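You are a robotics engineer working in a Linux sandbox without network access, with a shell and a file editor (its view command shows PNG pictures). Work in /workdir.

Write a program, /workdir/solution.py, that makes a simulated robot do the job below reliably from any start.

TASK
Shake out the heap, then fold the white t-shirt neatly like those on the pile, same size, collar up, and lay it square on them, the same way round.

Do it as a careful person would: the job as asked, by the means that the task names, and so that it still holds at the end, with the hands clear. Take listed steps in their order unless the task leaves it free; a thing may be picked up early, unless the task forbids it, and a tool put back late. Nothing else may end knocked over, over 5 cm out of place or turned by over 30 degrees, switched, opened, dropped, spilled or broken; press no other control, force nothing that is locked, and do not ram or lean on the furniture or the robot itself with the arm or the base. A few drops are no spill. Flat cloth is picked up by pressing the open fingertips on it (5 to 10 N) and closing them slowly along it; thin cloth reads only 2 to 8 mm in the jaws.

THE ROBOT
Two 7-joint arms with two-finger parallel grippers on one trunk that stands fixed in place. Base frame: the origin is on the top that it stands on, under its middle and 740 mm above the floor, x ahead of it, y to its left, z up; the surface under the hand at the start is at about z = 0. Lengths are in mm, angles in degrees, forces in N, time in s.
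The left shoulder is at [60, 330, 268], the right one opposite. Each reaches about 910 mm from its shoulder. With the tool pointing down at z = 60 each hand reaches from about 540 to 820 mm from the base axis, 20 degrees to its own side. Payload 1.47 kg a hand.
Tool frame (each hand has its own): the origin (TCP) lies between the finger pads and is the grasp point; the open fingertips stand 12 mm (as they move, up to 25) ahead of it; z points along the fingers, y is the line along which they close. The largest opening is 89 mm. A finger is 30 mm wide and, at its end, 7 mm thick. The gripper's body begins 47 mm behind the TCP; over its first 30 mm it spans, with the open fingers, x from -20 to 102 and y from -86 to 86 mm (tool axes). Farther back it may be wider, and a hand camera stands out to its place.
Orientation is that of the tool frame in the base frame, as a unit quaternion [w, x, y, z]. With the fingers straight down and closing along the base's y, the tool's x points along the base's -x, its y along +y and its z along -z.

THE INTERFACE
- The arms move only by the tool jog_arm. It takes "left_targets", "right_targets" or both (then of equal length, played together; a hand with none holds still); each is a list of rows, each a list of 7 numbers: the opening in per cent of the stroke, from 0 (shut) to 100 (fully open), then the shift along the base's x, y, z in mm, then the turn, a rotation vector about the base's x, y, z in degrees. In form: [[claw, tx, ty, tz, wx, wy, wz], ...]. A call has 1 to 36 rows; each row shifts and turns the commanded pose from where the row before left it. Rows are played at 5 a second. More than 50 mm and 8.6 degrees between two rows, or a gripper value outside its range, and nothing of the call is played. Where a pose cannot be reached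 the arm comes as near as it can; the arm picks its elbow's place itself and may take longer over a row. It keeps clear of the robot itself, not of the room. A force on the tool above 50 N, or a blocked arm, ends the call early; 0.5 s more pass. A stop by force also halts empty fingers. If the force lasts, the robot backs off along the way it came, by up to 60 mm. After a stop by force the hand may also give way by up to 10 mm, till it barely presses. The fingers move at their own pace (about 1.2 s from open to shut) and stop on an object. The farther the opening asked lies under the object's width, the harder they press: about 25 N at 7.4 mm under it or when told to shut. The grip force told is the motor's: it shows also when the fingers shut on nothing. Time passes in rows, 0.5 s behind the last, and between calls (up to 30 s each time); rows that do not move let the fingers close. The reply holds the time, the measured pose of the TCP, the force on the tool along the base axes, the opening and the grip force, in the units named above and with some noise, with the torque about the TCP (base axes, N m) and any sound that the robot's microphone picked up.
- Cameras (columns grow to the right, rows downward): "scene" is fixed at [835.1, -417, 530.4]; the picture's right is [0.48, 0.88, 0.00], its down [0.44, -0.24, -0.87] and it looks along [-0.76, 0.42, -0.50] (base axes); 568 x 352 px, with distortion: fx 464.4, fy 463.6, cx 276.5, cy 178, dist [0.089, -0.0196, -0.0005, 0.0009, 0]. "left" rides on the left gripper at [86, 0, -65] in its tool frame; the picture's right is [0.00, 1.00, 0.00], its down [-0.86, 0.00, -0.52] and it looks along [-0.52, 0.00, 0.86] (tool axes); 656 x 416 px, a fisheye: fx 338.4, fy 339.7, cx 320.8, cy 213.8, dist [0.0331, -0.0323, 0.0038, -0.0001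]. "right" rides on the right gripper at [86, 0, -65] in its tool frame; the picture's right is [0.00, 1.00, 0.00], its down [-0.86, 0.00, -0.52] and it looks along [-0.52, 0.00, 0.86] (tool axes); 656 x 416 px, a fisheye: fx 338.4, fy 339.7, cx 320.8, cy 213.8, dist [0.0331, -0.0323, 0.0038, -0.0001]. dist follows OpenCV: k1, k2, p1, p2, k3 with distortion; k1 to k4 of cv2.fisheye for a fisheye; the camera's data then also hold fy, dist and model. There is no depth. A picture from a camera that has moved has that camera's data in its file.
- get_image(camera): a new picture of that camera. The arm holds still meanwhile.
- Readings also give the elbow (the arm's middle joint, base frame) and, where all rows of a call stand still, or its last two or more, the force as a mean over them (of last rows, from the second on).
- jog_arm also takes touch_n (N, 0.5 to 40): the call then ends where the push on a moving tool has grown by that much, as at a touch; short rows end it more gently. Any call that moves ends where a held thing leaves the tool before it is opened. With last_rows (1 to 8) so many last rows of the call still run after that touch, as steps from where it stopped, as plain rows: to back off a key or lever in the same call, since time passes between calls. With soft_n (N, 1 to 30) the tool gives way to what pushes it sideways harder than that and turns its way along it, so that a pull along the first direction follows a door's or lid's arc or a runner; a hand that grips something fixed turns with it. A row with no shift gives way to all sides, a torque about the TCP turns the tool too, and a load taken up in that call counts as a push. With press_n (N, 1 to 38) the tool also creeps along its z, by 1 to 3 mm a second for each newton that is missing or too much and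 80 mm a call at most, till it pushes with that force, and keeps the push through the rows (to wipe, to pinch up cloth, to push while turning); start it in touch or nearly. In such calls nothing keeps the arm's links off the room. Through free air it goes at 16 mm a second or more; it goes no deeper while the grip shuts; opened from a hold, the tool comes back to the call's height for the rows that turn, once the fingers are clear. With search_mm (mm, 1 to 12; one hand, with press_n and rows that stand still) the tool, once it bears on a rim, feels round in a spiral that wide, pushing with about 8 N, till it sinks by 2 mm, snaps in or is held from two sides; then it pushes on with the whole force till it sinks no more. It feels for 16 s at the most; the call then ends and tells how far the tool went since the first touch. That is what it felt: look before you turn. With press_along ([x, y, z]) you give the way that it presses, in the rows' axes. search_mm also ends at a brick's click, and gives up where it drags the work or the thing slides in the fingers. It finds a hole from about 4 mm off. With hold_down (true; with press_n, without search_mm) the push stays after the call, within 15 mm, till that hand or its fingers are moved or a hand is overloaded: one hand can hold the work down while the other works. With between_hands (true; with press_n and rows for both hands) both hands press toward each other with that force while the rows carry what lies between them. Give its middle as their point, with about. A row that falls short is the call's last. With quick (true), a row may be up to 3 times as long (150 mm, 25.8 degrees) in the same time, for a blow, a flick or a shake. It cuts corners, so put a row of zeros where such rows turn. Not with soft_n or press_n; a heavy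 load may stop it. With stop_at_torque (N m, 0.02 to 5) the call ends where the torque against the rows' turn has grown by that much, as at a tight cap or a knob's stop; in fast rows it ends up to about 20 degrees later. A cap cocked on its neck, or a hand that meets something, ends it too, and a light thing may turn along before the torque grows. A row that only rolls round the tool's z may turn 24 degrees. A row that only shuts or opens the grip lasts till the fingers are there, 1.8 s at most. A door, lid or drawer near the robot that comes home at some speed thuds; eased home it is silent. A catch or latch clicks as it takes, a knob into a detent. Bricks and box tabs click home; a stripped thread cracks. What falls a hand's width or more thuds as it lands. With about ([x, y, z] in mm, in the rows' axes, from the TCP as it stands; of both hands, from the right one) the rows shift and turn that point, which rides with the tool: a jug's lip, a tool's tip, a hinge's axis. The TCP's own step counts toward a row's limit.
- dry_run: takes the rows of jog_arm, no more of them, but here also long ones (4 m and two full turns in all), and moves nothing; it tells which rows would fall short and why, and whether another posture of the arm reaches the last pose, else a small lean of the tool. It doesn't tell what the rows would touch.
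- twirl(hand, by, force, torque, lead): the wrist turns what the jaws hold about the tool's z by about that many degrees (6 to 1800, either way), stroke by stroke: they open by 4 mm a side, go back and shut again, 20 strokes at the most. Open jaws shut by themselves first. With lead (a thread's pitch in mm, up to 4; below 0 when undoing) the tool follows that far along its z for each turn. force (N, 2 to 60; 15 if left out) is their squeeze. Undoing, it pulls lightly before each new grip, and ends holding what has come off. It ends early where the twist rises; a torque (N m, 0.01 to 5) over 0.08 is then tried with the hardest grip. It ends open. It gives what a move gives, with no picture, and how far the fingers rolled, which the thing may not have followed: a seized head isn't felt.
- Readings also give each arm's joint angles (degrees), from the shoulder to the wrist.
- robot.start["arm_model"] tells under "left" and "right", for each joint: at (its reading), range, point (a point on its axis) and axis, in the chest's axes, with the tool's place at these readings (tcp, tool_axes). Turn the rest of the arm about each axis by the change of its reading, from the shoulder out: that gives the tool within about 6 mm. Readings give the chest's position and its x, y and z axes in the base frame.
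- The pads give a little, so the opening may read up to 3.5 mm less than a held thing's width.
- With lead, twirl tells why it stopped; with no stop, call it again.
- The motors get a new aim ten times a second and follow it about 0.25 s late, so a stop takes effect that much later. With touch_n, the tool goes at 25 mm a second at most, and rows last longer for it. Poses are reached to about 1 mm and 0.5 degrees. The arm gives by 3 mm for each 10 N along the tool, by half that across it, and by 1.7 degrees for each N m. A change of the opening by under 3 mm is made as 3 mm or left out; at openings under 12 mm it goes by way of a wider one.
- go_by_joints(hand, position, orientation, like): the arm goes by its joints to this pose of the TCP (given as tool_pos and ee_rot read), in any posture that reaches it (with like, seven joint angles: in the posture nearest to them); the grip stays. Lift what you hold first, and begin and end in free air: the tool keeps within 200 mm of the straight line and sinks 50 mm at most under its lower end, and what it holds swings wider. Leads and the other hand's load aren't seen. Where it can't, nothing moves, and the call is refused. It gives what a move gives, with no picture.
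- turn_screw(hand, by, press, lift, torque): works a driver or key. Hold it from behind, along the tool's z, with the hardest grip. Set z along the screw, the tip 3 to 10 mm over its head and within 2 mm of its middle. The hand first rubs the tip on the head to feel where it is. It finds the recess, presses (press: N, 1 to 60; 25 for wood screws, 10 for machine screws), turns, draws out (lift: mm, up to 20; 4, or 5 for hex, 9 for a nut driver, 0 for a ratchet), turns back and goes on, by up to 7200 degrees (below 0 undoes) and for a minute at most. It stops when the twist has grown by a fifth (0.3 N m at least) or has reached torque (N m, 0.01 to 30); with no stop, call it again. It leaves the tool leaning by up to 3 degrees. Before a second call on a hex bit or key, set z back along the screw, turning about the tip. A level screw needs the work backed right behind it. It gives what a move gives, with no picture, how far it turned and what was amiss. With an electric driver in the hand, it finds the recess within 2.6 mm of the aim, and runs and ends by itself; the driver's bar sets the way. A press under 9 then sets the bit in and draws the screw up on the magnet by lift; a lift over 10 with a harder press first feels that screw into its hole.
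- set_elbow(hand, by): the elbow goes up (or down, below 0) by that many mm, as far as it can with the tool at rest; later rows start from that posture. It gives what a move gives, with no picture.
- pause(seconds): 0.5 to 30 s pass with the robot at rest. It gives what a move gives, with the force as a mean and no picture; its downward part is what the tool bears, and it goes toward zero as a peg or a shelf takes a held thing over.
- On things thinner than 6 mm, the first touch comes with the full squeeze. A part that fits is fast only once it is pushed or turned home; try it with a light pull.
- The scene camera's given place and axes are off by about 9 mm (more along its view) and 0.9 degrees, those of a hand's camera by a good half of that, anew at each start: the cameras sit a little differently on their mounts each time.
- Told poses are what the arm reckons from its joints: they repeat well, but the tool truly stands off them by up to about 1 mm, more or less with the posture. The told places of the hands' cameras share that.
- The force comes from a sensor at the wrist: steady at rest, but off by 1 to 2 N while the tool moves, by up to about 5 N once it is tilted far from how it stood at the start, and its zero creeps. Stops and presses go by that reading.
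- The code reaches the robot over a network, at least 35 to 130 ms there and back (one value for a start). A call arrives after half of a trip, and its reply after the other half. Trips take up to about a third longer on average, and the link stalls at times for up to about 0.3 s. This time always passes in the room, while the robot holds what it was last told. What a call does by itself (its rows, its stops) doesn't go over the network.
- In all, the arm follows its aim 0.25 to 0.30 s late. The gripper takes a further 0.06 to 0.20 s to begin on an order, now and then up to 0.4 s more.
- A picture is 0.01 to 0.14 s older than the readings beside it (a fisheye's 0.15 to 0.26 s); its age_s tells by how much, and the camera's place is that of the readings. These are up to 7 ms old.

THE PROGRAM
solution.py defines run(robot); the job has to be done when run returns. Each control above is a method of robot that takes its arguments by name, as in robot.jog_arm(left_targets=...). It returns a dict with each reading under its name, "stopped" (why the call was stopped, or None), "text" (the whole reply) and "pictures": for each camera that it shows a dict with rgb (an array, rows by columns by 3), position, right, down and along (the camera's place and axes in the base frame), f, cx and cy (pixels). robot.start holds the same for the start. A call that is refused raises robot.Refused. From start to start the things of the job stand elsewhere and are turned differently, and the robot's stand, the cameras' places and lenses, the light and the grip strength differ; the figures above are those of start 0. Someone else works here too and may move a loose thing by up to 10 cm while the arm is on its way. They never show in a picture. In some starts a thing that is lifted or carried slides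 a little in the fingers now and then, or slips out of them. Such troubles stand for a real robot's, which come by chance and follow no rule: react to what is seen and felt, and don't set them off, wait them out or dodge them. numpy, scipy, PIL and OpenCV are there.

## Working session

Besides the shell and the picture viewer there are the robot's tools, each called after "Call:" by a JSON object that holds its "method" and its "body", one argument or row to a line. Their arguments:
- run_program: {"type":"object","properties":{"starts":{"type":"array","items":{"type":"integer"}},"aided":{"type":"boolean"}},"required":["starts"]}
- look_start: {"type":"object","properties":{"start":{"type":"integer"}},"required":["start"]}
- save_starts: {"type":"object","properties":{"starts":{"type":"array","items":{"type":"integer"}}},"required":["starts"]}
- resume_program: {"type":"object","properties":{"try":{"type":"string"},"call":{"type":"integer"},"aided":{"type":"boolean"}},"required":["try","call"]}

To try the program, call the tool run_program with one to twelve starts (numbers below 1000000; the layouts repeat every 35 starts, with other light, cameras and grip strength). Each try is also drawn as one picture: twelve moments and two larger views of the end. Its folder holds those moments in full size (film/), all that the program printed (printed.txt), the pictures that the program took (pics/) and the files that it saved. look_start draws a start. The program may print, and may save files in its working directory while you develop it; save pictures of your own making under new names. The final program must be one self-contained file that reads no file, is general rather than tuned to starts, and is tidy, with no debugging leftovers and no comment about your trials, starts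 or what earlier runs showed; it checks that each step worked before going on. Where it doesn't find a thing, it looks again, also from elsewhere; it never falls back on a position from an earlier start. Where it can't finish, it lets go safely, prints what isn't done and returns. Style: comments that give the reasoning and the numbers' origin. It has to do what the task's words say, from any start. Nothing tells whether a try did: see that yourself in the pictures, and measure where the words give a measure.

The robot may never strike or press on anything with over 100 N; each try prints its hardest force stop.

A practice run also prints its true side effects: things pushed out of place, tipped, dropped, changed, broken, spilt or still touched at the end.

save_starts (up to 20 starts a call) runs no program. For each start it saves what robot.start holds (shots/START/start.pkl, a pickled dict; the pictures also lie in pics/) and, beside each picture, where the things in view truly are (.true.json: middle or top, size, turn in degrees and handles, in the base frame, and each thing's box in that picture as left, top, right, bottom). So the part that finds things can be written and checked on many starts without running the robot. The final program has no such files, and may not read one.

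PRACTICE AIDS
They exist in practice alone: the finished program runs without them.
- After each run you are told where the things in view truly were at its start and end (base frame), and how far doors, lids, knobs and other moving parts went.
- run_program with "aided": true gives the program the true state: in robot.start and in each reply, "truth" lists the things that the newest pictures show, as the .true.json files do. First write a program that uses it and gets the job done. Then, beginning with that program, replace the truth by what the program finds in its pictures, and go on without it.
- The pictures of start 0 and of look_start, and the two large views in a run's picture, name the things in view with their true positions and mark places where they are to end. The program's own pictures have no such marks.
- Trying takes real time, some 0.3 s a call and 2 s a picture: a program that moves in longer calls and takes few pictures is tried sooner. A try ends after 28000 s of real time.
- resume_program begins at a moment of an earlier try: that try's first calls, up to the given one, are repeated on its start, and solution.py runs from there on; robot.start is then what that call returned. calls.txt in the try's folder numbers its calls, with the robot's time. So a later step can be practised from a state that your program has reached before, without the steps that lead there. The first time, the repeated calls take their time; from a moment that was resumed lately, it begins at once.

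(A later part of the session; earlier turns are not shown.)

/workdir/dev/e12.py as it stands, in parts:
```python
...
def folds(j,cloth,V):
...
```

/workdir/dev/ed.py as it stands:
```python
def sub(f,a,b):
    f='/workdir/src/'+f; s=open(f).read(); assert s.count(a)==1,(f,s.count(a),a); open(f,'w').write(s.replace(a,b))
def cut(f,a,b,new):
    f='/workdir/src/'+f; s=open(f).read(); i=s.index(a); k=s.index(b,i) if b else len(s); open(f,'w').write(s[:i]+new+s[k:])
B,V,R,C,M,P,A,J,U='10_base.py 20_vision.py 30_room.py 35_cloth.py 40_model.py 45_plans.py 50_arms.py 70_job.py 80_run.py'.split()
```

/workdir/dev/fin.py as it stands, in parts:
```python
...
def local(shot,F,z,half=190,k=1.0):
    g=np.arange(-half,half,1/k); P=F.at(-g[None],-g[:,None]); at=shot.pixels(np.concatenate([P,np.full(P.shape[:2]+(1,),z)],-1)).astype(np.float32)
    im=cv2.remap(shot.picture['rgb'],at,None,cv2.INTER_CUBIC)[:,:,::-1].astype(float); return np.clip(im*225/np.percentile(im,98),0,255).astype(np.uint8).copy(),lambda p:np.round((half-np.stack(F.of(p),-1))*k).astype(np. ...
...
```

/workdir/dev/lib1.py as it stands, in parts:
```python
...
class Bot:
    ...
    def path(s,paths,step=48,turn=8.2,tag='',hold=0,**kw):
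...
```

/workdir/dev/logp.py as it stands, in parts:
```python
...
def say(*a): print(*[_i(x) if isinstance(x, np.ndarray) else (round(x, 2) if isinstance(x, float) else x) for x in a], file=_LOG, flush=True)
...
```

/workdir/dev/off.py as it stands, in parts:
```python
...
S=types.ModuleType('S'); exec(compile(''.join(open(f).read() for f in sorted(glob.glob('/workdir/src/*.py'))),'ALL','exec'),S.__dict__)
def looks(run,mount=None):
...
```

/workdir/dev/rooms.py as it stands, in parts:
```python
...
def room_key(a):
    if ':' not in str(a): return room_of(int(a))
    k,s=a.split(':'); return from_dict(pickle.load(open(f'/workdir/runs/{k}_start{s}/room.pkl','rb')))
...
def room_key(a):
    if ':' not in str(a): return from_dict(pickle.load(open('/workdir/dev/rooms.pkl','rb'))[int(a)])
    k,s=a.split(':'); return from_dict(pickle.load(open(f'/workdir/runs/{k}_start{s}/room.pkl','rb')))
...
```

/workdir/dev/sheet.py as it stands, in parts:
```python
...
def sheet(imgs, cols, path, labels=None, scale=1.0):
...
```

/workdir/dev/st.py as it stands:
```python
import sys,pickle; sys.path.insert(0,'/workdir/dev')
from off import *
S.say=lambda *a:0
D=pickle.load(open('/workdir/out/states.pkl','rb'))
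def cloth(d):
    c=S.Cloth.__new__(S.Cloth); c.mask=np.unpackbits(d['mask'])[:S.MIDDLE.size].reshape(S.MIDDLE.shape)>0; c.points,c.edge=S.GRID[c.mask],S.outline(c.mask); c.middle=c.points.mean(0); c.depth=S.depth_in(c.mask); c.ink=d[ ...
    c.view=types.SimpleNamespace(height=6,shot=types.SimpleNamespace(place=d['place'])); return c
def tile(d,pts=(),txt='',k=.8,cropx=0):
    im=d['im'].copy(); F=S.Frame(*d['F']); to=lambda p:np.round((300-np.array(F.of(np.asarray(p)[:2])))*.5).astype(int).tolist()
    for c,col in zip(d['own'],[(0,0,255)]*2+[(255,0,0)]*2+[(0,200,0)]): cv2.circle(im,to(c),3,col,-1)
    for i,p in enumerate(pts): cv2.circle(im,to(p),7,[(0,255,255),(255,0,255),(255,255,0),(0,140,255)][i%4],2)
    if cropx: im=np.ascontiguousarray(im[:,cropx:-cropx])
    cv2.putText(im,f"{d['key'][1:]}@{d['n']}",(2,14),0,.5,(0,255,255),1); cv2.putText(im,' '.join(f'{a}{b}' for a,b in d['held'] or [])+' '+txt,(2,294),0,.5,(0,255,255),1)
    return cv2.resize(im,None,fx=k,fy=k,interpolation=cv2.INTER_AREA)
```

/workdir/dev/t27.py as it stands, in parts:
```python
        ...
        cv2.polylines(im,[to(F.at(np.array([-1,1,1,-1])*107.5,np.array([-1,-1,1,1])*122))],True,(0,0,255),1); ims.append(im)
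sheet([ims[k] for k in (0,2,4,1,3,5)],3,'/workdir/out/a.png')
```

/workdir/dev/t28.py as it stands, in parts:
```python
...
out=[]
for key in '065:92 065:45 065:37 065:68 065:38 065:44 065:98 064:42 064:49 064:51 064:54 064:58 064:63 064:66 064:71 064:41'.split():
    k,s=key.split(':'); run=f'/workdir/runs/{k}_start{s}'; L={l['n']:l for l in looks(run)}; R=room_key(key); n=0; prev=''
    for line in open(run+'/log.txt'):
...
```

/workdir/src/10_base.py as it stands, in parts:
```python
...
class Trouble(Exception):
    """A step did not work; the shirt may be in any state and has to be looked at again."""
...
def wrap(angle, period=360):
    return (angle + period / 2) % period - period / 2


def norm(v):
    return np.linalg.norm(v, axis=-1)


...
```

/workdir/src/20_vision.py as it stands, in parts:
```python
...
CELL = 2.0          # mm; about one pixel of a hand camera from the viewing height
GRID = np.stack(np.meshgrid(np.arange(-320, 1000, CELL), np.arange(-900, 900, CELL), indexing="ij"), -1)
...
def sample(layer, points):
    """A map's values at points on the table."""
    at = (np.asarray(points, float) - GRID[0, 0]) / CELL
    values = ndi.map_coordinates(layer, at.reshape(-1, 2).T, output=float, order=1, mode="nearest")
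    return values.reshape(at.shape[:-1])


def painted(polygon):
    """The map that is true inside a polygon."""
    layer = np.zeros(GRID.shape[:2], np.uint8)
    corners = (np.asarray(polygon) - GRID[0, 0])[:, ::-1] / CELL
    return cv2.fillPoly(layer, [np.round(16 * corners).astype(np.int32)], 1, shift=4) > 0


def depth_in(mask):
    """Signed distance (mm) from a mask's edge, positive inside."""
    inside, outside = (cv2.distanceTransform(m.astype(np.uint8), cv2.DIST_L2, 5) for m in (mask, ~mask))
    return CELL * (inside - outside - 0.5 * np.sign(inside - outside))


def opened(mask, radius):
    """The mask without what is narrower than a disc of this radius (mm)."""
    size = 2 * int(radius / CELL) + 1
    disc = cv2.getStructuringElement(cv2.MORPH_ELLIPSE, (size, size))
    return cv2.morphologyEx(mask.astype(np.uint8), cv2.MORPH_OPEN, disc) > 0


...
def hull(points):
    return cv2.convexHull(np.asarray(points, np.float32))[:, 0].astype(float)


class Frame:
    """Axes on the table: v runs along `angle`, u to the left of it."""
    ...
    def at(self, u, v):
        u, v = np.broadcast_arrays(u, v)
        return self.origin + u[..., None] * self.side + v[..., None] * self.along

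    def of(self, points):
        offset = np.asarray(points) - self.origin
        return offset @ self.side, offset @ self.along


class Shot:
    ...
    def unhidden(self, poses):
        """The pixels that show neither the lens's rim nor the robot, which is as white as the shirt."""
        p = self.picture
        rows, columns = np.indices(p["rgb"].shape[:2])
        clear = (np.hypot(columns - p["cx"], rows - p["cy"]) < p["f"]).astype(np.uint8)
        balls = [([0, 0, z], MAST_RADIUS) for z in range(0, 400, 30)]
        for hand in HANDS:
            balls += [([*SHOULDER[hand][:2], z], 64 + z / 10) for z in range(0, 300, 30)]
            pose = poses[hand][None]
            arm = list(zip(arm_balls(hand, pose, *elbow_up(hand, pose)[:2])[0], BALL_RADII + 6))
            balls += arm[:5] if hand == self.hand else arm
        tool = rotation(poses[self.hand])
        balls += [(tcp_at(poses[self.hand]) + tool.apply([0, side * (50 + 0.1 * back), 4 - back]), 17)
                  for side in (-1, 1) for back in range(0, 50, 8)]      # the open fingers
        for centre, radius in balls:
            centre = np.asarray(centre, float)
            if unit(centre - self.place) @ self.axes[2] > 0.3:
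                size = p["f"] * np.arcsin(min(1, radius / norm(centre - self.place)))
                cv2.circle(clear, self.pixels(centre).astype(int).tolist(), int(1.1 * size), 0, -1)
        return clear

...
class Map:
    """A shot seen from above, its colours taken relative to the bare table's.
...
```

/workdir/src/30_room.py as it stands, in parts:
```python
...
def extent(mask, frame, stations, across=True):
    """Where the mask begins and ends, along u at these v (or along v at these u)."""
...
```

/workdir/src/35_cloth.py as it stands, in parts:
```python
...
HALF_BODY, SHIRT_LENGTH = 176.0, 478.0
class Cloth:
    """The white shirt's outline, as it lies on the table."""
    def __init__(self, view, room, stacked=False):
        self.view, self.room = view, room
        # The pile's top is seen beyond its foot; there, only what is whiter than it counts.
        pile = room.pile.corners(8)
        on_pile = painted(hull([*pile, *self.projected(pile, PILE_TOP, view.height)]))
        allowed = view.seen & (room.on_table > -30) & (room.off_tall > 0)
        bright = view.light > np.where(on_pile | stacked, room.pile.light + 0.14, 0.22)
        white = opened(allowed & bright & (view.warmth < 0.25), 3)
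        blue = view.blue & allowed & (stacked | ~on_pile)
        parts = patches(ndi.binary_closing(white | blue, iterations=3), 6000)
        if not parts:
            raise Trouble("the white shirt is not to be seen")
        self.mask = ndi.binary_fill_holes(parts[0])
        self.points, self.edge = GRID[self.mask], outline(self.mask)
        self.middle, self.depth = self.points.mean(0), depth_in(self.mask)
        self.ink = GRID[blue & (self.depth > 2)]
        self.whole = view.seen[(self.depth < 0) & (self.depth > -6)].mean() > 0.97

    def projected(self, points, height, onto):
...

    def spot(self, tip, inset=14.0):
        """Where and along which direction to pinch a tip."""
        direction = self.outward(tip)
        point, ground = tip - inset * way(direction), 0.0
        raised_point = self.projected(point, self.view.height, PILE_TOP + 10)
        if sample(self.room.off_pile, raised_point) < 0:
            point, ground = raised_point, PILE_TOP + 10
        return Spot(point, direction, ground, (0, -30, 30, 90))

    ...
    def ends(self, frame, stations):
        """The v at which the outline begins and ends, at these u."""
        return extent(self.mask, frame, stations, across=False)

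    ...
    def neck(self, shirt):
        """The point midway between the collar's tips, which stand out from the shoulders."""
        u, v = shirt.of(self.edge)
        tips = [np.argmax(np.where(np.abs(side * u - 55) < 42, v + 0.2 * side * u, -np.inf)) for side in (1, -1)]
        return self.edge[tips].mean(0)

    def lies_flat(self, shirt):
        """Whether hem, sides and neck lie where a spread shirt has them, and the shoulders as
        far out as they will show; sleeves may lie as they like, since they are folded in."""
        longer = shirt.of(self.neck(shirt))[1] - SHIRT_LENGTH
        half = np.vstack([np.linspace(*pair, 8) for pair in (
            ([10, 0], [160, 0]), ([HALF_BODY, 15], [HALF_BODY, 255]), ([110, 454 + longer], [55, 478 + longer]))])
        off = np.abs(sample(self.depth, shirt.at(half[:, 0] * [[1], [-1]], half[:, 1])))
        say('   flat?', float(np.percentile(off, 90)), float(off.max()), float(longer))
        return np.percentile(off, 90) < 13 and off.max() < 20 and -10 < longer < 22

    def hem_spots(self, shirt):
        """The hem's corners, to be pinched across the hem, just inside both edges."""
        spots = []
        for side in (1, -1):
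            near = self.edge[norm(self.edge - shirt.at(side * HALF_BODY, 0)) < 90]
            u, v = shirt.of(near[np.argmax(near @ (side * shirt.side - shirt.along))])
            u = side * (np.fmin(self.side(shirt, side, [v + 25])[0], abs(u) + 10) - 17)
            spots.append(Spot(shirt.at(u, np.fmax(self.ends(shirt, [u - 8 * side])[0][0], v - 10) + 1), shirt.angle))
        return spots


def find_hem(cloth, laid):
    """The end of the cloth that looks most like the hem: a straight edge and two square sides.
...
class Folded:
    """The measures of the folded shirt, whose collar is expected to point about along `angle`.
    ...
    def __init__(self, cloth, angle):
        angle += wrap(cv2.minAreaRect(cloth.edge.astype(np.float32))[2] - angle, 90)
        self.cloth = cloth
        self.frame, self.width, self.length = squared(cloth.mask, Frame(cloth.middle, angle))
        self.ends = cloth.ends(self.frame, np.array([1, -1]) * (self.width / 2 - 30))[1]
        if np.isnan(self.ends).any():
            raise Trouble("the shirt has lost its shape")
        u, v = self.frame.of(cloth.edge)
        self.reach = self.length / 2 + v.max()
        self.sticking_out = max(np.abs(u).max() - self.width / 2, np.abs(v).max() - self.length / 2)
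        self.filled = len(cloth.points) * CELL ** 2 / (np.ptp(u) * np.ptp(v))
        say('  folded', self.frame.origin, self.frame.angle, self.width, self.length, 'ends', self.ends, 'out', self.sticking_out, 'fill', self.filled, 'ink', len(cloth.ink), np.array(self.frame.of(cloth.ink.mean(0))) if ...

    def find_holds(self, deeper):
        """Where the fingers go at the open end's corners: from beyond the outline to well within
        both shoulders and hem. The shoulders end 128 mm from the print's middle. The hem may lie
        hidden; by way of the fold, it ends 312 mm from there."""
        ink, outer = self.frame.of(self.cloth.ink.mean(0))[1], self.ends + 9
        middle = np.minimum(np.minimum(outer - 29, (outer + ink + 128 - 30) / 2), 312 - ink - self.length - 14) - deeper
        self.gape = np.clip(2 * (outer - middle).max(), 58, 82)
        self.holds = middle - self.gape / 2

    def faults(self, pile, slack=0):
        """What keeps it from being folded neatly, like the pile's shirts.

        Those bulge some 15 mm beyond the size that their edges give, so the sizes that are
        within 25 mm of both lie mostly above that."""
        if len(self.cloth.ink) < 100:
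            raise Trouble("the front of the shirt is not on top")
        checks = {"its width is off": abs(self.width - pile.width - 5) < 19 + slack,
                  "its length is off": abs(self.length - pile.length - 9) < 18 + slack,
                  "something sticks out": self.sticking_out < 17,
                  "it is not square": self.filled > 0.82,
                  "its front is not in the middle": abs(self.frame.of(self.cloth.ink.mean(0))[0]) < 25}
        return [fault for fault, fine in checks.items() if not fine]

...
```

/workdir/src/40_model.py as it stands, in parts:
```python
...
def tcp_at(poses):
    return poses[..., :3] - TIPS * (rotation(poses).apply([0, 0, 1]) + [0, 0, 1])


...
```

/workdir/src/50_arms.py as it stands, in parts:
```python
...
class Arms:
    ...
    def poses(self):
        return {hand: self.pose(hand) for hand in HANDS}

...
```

```bash
cd /workdir; export OMP_NUM_THREADS=1 OPENBLAS_NUM_THREADS=1; cat dev/states.py | head -40; cat > dev/t30.py <<'E'
import sys; sys.path.insert(0,'/workdir/dev')
from st import *
print(D[0].keys())
for d in D:
    if d['key'][:3] not in ('056','064','065') or not d['laid'] or not d['done'] or d['done'][-1] not in ('hem','h'): continue
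    c=cloth(d); sh,l=S.find_hem(c,S.Frame(*d['laid']))
    if l<0.86: continue
    longer=sh.of(c.neck(sh))[1]-478
    print(d['key'],d['n'],''.join(x[0] for x in d['done']),'flat',c.lies_flat(sh),'ink',len(c.ink),'longer',round(longer),S.sample(c.depth,sh.at(np.array([140,-140]),441+longer)).round())
E
python3 dev/t30.py
```

```text
# dataset of shake-out states -> out/states.pkl
import sys,re,pickle; sys.path.insert(0,'/workdir/dev')
from off import *; from rooms import room_key; from fin import local
S.say=lambda *a:0
D=[]
for k in ('056','064','065'):
  for d in sorted(glob.glob(f'runs/{k}_start*')):
    key=d[5:].replace('_start',':'); L={l['n']:l for l in looks(d)}; R=room_key(key); n=0; laid=None; kind=None; own=None; held=None; span=None; pend=None; hem=False
    for l in open(d+'/log.txt'):
        m=re.match(r'(\d+) t=(\d+) pic',l)
        if m: n=int(m[1])
        m=re.search(r'own (\S+) (\S+) (\S+) (\S+) neck (\S+)',l)
        if m: own=np.array([eval(x) for x in m.groups()],float)
        if l.startswith('hem '): hem=True
        if l.startswith('lay to'): w=l.split(); pend=(S.Frame(eval(w[2]),float(w[3])),); span=None
        if l.startswith('  pinch') and pend and len(pend)==1:
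            P=[np.array(eval(b))[:2] for a,b in re.findall(r"\('(\w)', (\[.*?\])\)",l)]; dd=[S.norm(own[:,:2]-p) for p in P]
            pend=(pend[0],[('HHSSN'[x.argmin()],round(x.min())) for x in dd])
        if l.startswith('  span'): span=float(l.split()[1])
        if 'let_go<lay' in l and pend and len(pend)==2: laid,held=pend; pend=None; kind='h' if span and span<345 and hem else 'ds'[len(held)-1]
        if l.startswith('TROUBLE'): laid=None; held=None; kind=None; pend=None
        if l.startswith('state'):
            hem=False
            try: c=S.Cloth(S.Map(L[n]['shot'],6,R.table),R)
            except Exception as e: print(key,n,e); continue
            F=S.Frame(c.middle,laid.angle if laid else 0); im,to=local(L[n]['shot'],F,6,300,.5)
            D.append(dict(key=key,n=n,laid=laid and (laid.origin,laid.angle),held=held,kind=kind,span=span,own=own,like=float(l.split()[1]),mask=np.packbits(c.mask),ink=c.ink,place=L[n]['shot'].place,im=im,F=(F.origin,F.angle),whole=c.whole))
pickle.dump(D,open('out/states.pkl','wb')); print(len(D))
dict_keys(['key', 'n', 'laid', 'held', 'kind', 'span', 'own', 'like', 'mask', 'ink', 'place', 'im', 'F', 'whole'])Traceback (most recent call last):
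  File "/workdir/dev/t30.py", line 5, in <module>
    if d['key'][:3] not in ('056','064','065') or not d['laid'] or not d['done'] or d['done'][-1] not in ('hem','h'): continue
                                                                       ~^^^^^^^^
KeyError: 'done'
```

```bash
cd /workdir; export OMP_NUM_THREADS=1 OPENBLAS_NUM_THREADS=1; cat > dev/t30.py <<'E'
import sys; sys.path.insert(0,'/workdir/dev')
from st import *
last=None;k=0
for d in D:
    k=k+1 if d['key']==last and d['kind']=='h' else int(d['kind']=='h'); last=d['key']
    if d['kind']!='h': continue
    c=cloth(d); sh,l=S.find_hem(c,S.Frame(*d['laid']))
    if l<0.86: continue
    longer=sh.of(c.neck(sh))[1]-478
    print(d['key'],d['n'],k,'FLAT' if c.lies_flat(sh) else '    ','up' if len(c.ink)>40 else '  ','longer',round(longer),S.sample(c.depth,sh.at(np.array([140,-140]),441+longer)).round())
E
python3 dev/t30.py
```

```text
056:0 300 1 FLAT up longer -5 [ 1. -2.]
056:0 321 2 FLAT    longer 2 [ -4. -12.]
056:13 199 1 FLAT up longer 8 [-3. -5.]
056:13 219 2 FLAT    longer 7 [-5. -9.]
056:13 236 3         longer 1 [-11. -19.]
056:13 253 4 FLAT    longer 8 [-5. -9.]
056:17 117 1 FLAT up longer 0 [-6. -4.]
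056:17 137 2 FLAT    longer 8 [ -3. -14.]
056:17 385 1 FLAT    longer 16 [ -9. -11.]
056:2 118 1 FLAT up longer -1 [1. 3.]
056:2 135 2 FLAT    longer 1 [-1. -4.]
056:22 112 1 FLAT up longer 11 [-4. -3.]
056:22 129 2 FLAT    longer -7 [ -7. -17.]
056:22 144 3 FLAT    longer -6 [-2. -3.]
056:22 159 4 FLAT    longer 14 [-1. -2.]
056:22 247 1 FLAT    longer 6 [-2. -5.]
056:22 263 2 FLAT    longer 6 [ 0. -6.]
056:22 279 3 FLAT    longer 5 [-1. -6.]
056:23 166 1      up longer 7 [-18.  -4.]
056:23 184 2      up longer 0 [-4.  2.]
056:23 206 3      up longer -12 [1. 6.]
056:23 228 4         longer -17 [ 3. -9.]
056:23 376 1         longer 14 [-3. -7.]
056:27 72 1 FLAT    longer 4 [-1. -4.]
056:33 71 1 FLAT up longer 15 [-8. -3.]
056:33 90 2 FLAT    longer 15 [-6. -7.]
056:33 264 1 FLAT up longer 2 [-9. -4.]
056:33 285 2 FLAT    longer 6 [-6. -5.]
056:34 111 1 FLAT up longer 6 [-10.  -8.]
056:34 129 2 FLAT    longer 13 [-4. -9.]
056:34 353 1 FLAT    longer 15 [ -8. -15.]
056:34 370 2 FLAT    longer 10 [ -2. -17.]
056:6 177 1 FLAT up longer 6 [-10.  -2.]
056:6 196 2 FLAT    longer 7 [ 3. -9.]
056:6 224 1 FLAT    longer 2 [ 3. -4.]
056:9 109 1 FLAT    longer 11 [-16. -26.]
064:39 89 1 FLAT up longer 2 [-9. -1.]
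064:39 115 2         longer -30 [ -8. -18.]
064:39 132 3         longer -22 [-7. -6.]
064:39 149 4         longer -25 [-3. -7.]
064:41 203 1 FLAT    longer 6 [-11.  -1.]
064:42 168 1 FLAT    longer 14 [-10. -14.]
064:49 84 1 FLAT up longer -8 [-23.  -1.]
064:49 103 2         longer -11 [  1. -14.]
064:49 120 3 FLAT    longer -8 [-2. -5.]
064:51 88 1 FLAT    longer 7 [-5. -7.]
064:54 109 1 FLAT up longer 2 [ -3. -20.]
064:54 127 2 FLAT    longer 12 [-13.  -0.]
064:57 75 1 FLAT up longer 2 [-3. -4.]
064:57 93 2         longer -22 [-4. -6.]
064:57 110 3 FLAT    longer 8 [-3. -2.]
064:57 127 4 FLAT    longer -2 [ 1. -2.]
064:57 292 1 FLAT up longer 3 [-3. -1.]
064:58 108 1 FLAT    longer 8 [-7. -7.]
064:63 71 1 FLAT    longer 6 [-2. -1.]
064:63 357 2      up longer -7 [-19.   3.]
064:63 379 3         longer 7 [ -1. -14.]
064:65 219 1 FLAT up longer 8 [-4. -3.]
064:65 239 2 FLAT    longer 10 [ -9. -33.]
064:66 69 1 FLAT up longer 0 [-5. -6.]
064:66 89 2 FLAT    longer 7 [-5. -6.]
064:66 313 1 FLAT up longer 4 [-1. -4.]
064:66 334 2 FLAT    longer 5 [-8. -7.]
064:71 89 1 FLAT up longer 5 [-14.   4.]
064:71 107 2 FLAT    longer 17 [-2. -8.]
064:71 123 3 FLAT    longer 10 [-3. -9.]
065:37 171 1         longer 9 [ -5. -16.]
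065:37 188 2 FLAT    longer 9 [-7. -9.]
065:38 108 1 FLAT    longer 15 [-10. -12.]
065:40 114 1         longer 2 [-2. -3.]
065:40 133 2         longer 0 [-6. -4.]
065:40 152 3         longer -1 [-3. -2.]
065:40 171 4         longer -10 [ 3. -8.]
065:40 189 5         longer -7 [-0. -8.]
065:40 208 6         longer -4 [ 1. -7.]
065:44 109 1 FLAT    longer 12 [ -7. -33.]
065:45 96 1 FLAT    longer 11 [-0. -3.]
065:50 180 1 FLAT up longer 10 [-14.  -1.]
065:68 66 1 FLAT up longer 8 [-11.  -8.]
065:68 88 2 FLAT    longer 15 [-4. -3.]
065:76 79 1 FLAT up longer 5 [-26.  -0.]
065:76 97 2 FLAT    longer 14 [-10.  -9.]
065:92 107 1 FLAT up longer 13 [-3. -5.]
065:92 124 2 FLAT    longer 17 [-5. -2.]
065:98 76 1      up longer -11 [-21. -10.]
065:98 96 2 FLAT up longer 9 [-1. -1.]
065:98 111 3 FLAT up longer 7 [-2. -1.]
065:98 130 4 FLAT    longer 14 [ 1. -6.]
```

```bash
cd /workdir; export OMP_NUM_THREADS=1 OPENBLAS_NUM_THREADS=1; cat > /tmp/e1.py <<'E'
import sys; sys.path.insert(0,'/workdir/dev')
from ed import *
# --- finger mask
sub(V,'''        balls += [(tcp_at(poses[self.hand]) + tool.apply([0, side * (50 + 0.1 * back), 4 - back]), 17)
                  for side in (-1, 1) for back in range(0, 50, 8)]      # the open fingers
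''','''        balls += [(tcp_at(poses[self.hand]) + tool.apply([x, side * (50 + 0.1 * back), 6 - back]), 9 + 0.2 * back)
                  for side in (-1, 1) for back in range(0, 50, 6) for x in (-9, 0, 9)]      # the open fingers
''')
# --- cloth
sub(C,'''        bright = view.light > np.where(on_pile | stacked, room.pile.light + 0.14, 0.22)
        white = opened(allowed & bright & (view.warmth < 0.25), 3)
''','''        lit, whiter = view.light > 0.22, view.light > room.pile.light + 0.14
        if stacked:     # a narrow grey rim is the white shirt's own shaded side
            lit &= ~opened(lit & ~whiter, 6)
        white = opened(allowed & np.where(on_pile & (not stacked), whiter, lit) & (view.warmth < 0.25), 3)
''')
sub(C,'''        self.whole = view.seen[(self.depth < 0) & (self.depth > -6)].mean() > 0.97
''','''        self.hidden = GRID[(self.depth < 0) & (self.depth > -6) & ~view.seen]      # where it may go on unseen
''')
sub(C,'''    def spot(self, tip, inset=14.0):''','''    def sleeve(self, laid):
        """The tip most likely to be a sleeve, of those that trail behind a laying's line: it is
        narrow, and the outline has a bay (the armpit) within 90 to 160 mm of it."""
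        bay = sample(depth_in(painted(hull(self.edge))), self.edge)
        nearness = np.interp(norm(self.edge[:, None] - self.edge), [90, 160], [1, 0])
        filled = sample(ndi.gaussian_filter(self.mask * 1.0, 26 / CELL), self.edge)
        behind = laid.of(self.edge)[1].max() - laid.of(self.edge)[1]
        likeness = (np.minimum(bay, 40) * nearness).max(1) - bay - 60 * filled + 0.03 * behind
        return self.edge[np.argmax(likeness - 1000 * (behind < 110))]

    def spot(self, tip, inset=14.0):''')
cut(C,'''    def lies_flat(self, shirt):''','''    def hem_spots''','''    def longer(self, shirt):
        """By how much the neck lies farther from the hem than a spread shirt has it."""
        return shirt.of(self.neck(shirt))[1] - SHIRT_LENGTH

    def lies_flat(self, shirt):
        """Whether hem, sides, shoulders and neck lie where a spread shirt has them; sleeves may
        lie as they like, since they are folded in."""
        longer = self.longer(shirt)
        half = np.vstack([np.linspace(*pair, 8) for pair in (
            ([10, 0], [160, 0]), ([HALF_BODY, 15], [HALF_BODY, 255]), ([110, 454 + longer], [55, 478 + longer]))])
        off = np.abs(sample(self.depth, shirt.at(half[:, 0] * [[1], [-1]], half[:, 1])))
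        # A shoulder that is tucked under would make the folded shirt thick and wide there.
        shoulders = sample(self.depth, shirt.at([140, -140], 441 + longer))
        say('   flat?', float(np.percentile(off, 90)), float(off.max()), float(longer), shoulders)
        return np.percentile(off, 90) < 13 and off.max() < 20 and shoulders.min() > -19 and -10 < longer < 22

''')
cut(C,'''        u, v = self.frame.of(cloth.edge)
        self.reach''','''    def find_holds''','''        u, v = self.frame.of(cloth.edge)
        self.reach = self.length / 2 + v.max()
        say('  folded', self.frame.origin, self.frame.angle, self.width, self.length, 'ends', self.ends, 'ink', len(cloth.ink), np.array(self.frame.of(cloth.ink.mean(0))) if len(cloth.ink) else '', 'widths', np.diff(extent(cloth.mask, self.frame, np.arange(-100, 101, 25)), axis=0))

''')
cut(C,'''    def faults(self, pile, slack=0):''',None,'''    def roughness(self):
        """How much the shading varies over 2 cm, away from edges, collar and print. It is under
        0.03 where the cloth is smooth and over 0.05 where it has folds."""
        view = self.cloth.view
        plain = (self.cloth.depth > 14) & (self.frame.of(GRID)[1] < self.length / 2 - 80) & (depth_in(view.blue) < -10)
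        fine, coarse = (ndi.gaussian_filter(view.light * plain, blur / CELL)[plain]
                        / ndi.gaussian_filter(plain * 1.0, blur / CELL)[plain] for blur in (4, 20))
        return np.std(fine - coarse)

    def faults(self, pile, slack=0):
        """What keeps it from being folded neatly, like the pile's shirts.

        Sizes may differ by 25 mm and parts stick out by 15; a few mm are kept for the cameras."""
        cloth, stations = self.cloth, np.linspace(-1, 1, 41)
        if len(cloth.ink) * CELL ** 2 < 800:        # the whole print shows as 1200 to 2000 mm²
            raise Trouble("the front of the shirt is not on top")
        # An edge is taken where a third of it reaches, so the neck's dip does not count.
        right, left = extent(cloth.mask, self.frame, stations * (self.length / 2 - 12))
        fold, collar = cloth.ends(self.frame, stations * (self.width / 2 - 12))
        edges = np.nanpercentile([left, -right, collar, -fold], 67, axis=1)
        u, v = self.frame.of(cloth.edge)
        outermost = np.array([u.max(), -u.min(), v.max(), -v.min()])
        width, length = edges.reshape(2, 2).sum(1)
        say('  p67', float(width), float(length), 'box', np.ptp(u), np.ptp(v), 'out', outermost - edges, 'fill', len(cloth.points) * CELL ** 2 / (np.ptp(u) * np.ptp(v)), 'rough', 1000 * self.roughness())
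        checks = {"its width is off": abs(width - pile.width - 3) < 20 + slack and np.ptp(u) < pile.width + 30 + slack,
                  "its length is off": abs(length - pile.length - 6) < 20 + slack,
                  "something sticks out": (outermost - edges).max() < 15 + slack,
                  "it is not square": len(cloth.points) * CELL ** 2 > 0.82 * np.ptp(u) * np.ptp(v),
                  "it is not smooth": self.roughness() < 0.042,
                  "its front is not in the middle": abs(self.frame.of(cloth.ink.mean(0))[0]) < 25}
        return [fault for fault, fine in checks.items() if not fine]

    def off_edges(self, pile):
        """How far it is from the pile's four edges, at the worst. The pile's shirts reach some
        4 mm beyond the middle line of a side, and 7 mm beyond that of an end."""
        u, v = pile.frame.of(self.cloth.edge)
        off = np.array([u.max(), -u.min(), v.max(), -v.min()]) - np.repeat([pile.width / 2 + 4, pile.length / 2 + 7], 2)
        say('  off', off, 'turn', wrap(self.frame.angle - pile.frame.angle), np.array(pile.frame.of(self.frame.origin)))
        return np.abs(off).max()
''')
E
python3 /tmp/e1.py
cat > dev/t31.py <<'E'
import sys; sys.path.insert(0,'/workdir/dev')
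from off import *; from rooms import *; from fin import local; import re
ims=[]
for key in '065:92 065:45 065:37 065:68 065:38 065:44 065:98 064:42 064:49 064:51 064:54 064:58 064:63 064:66 064:71 064:41'.split():
    k,s=key.split(':'); run=f'/workdir/runs/{k}_start{s}'; L={l['n']:l for l in looks(run)}; R=room_key(key); n=0; last=None
    for line in open(run+'/log.txt'):
        m=re.match(r'(\d+) ',line)
        if m: n=int(m[1])
        if line.startswith('  off'): last=n
    l=L[last]; out=[]; S.say=lambda *a:out.append(' '.join(str(np.round(x).astype(int).tolist()) if isinstance(x,np.ndarray) else (f'{x:.2f}' if x<1 else f'{x:.0f}') if isinstance(x,float) else str(x) for x in a))
    c=S.Cloth(S.Map(l['shot'],54,R.table),R,True); F=S.Folded(c,R.pile.frame.angle); out.clear()
    try: f=F.faults(R.pile)
    except Exception as e: f=e
    F.off_edges(R.pile); print(key,*out,f)
    im,to=local(l['shot'],R.pile.frame,54,160); cv2.polylines(im,[to(c.edge)],True,(0,255,0),1); cv2.putText(im,key,(2,14),0,.5,(0,255,255),1); ims.append(im)
sheet(ims,6,'/workdir/out/a.png')
E
python3 dev/t31.py
```

```text
065:92   p67 212 232 box 216 243 out [4, 1, 10, 1] fill 0.89 rough 24   off [12, -3, 22, -11] turn -2.41 [7, 10] []
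065:45   p67 208 225 box 215 239 out [3, 4, 10, 4] fill 0.90 rough 13   off [6, 1, 10, -4] turn 2 [1, 3] []
065:37   p67 224 231 box 227 246 out [2, 1, 14, 2] fill 0.92 rough 14   off [13, 8, 16, -2] turn -3.11 [4, -1] []
065:68   p67 215 236 box 231 246 out [1, 15, 8, 2] fill 0.88 rough 19   off [14, 5, 10, 6] turn 5 [5, 1] ['something sticks out']
065:38   p67 232 217 box 235 235 out [1, 2, 15, 2] fill 0.89 rough 17   off [19, 6, 2, -6] turn -1.60 [6, -4] ['its width is off', 'something sticks out']
065:44   p67 239 217 box 247 237 out [4, 4, 15, 5] fill 0.85 rough 18   off [20, 18, 9, -1] turn 4 [0, -3] ['its width is off']
065:98   off [-3, 13, -11, 25] turn 4 [-8, -23] the front of the shirt is not on top
064:42   p67 229 233 box 233 246 out [2, 2, 12, 1] fill 0.87 rough 14   off [21, 7, 0, 7] turn -4.24 [8, -7] ['its width is off']
064:49   p67 218 224 box 226 231 out [5, 2, 6, 1] fill 0.90 rough 11   off [14, 2, -3, -1] turn -1.39 [7, -5] []
064:51   p67 203 232 box 210 247 out [3, 4, 12, 3] fill 0.88 rough 12   off [3, 0, 8, 6] turn -0.86 [3, -3] []
064:54   p67 215 234 box 217 244 out [1, 1, 8, 2] fill 0.93 rough 13   off [14, -6, -1, 5] turn -0.80 [10, -9] []
064:58   p67 230 231 box 234 243 out [1, 3, 11, 1] fill 0.91 rough 31   off [8, 20, 16, -12] turn 2 [-2, 9] ['its width is off']
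064:63   p67 225 232 box 232 243 out [4, 3, 10, 1] fill 0.89 rough 14   off [-21, 43, -26, 35] turn -2.18 [-30, -37] ['its width is off']
064:66   p67 193 216 box 211 248 out [11, 6, 25, 7] fill 0.65 rough 22   off [1, 2, 4, -18] turn 14 [4, 4] ['something sticks out', 'it is not square']
064:71   p67 223 216 box 228 228 out [4, 1, 11, 1] fill 0.88 rough 14   off [12, 5, 15, -30] turn -1.88 [0, 15] []
064:41   p67 218 212 box 229 248 out [10, 2, 19, 16] fill 0.74 rough 60   off [16, -2, 20, -21] turn -6.89 [7, 14] ['something sticks out', 'it is not square', 'it is not smooth']
```

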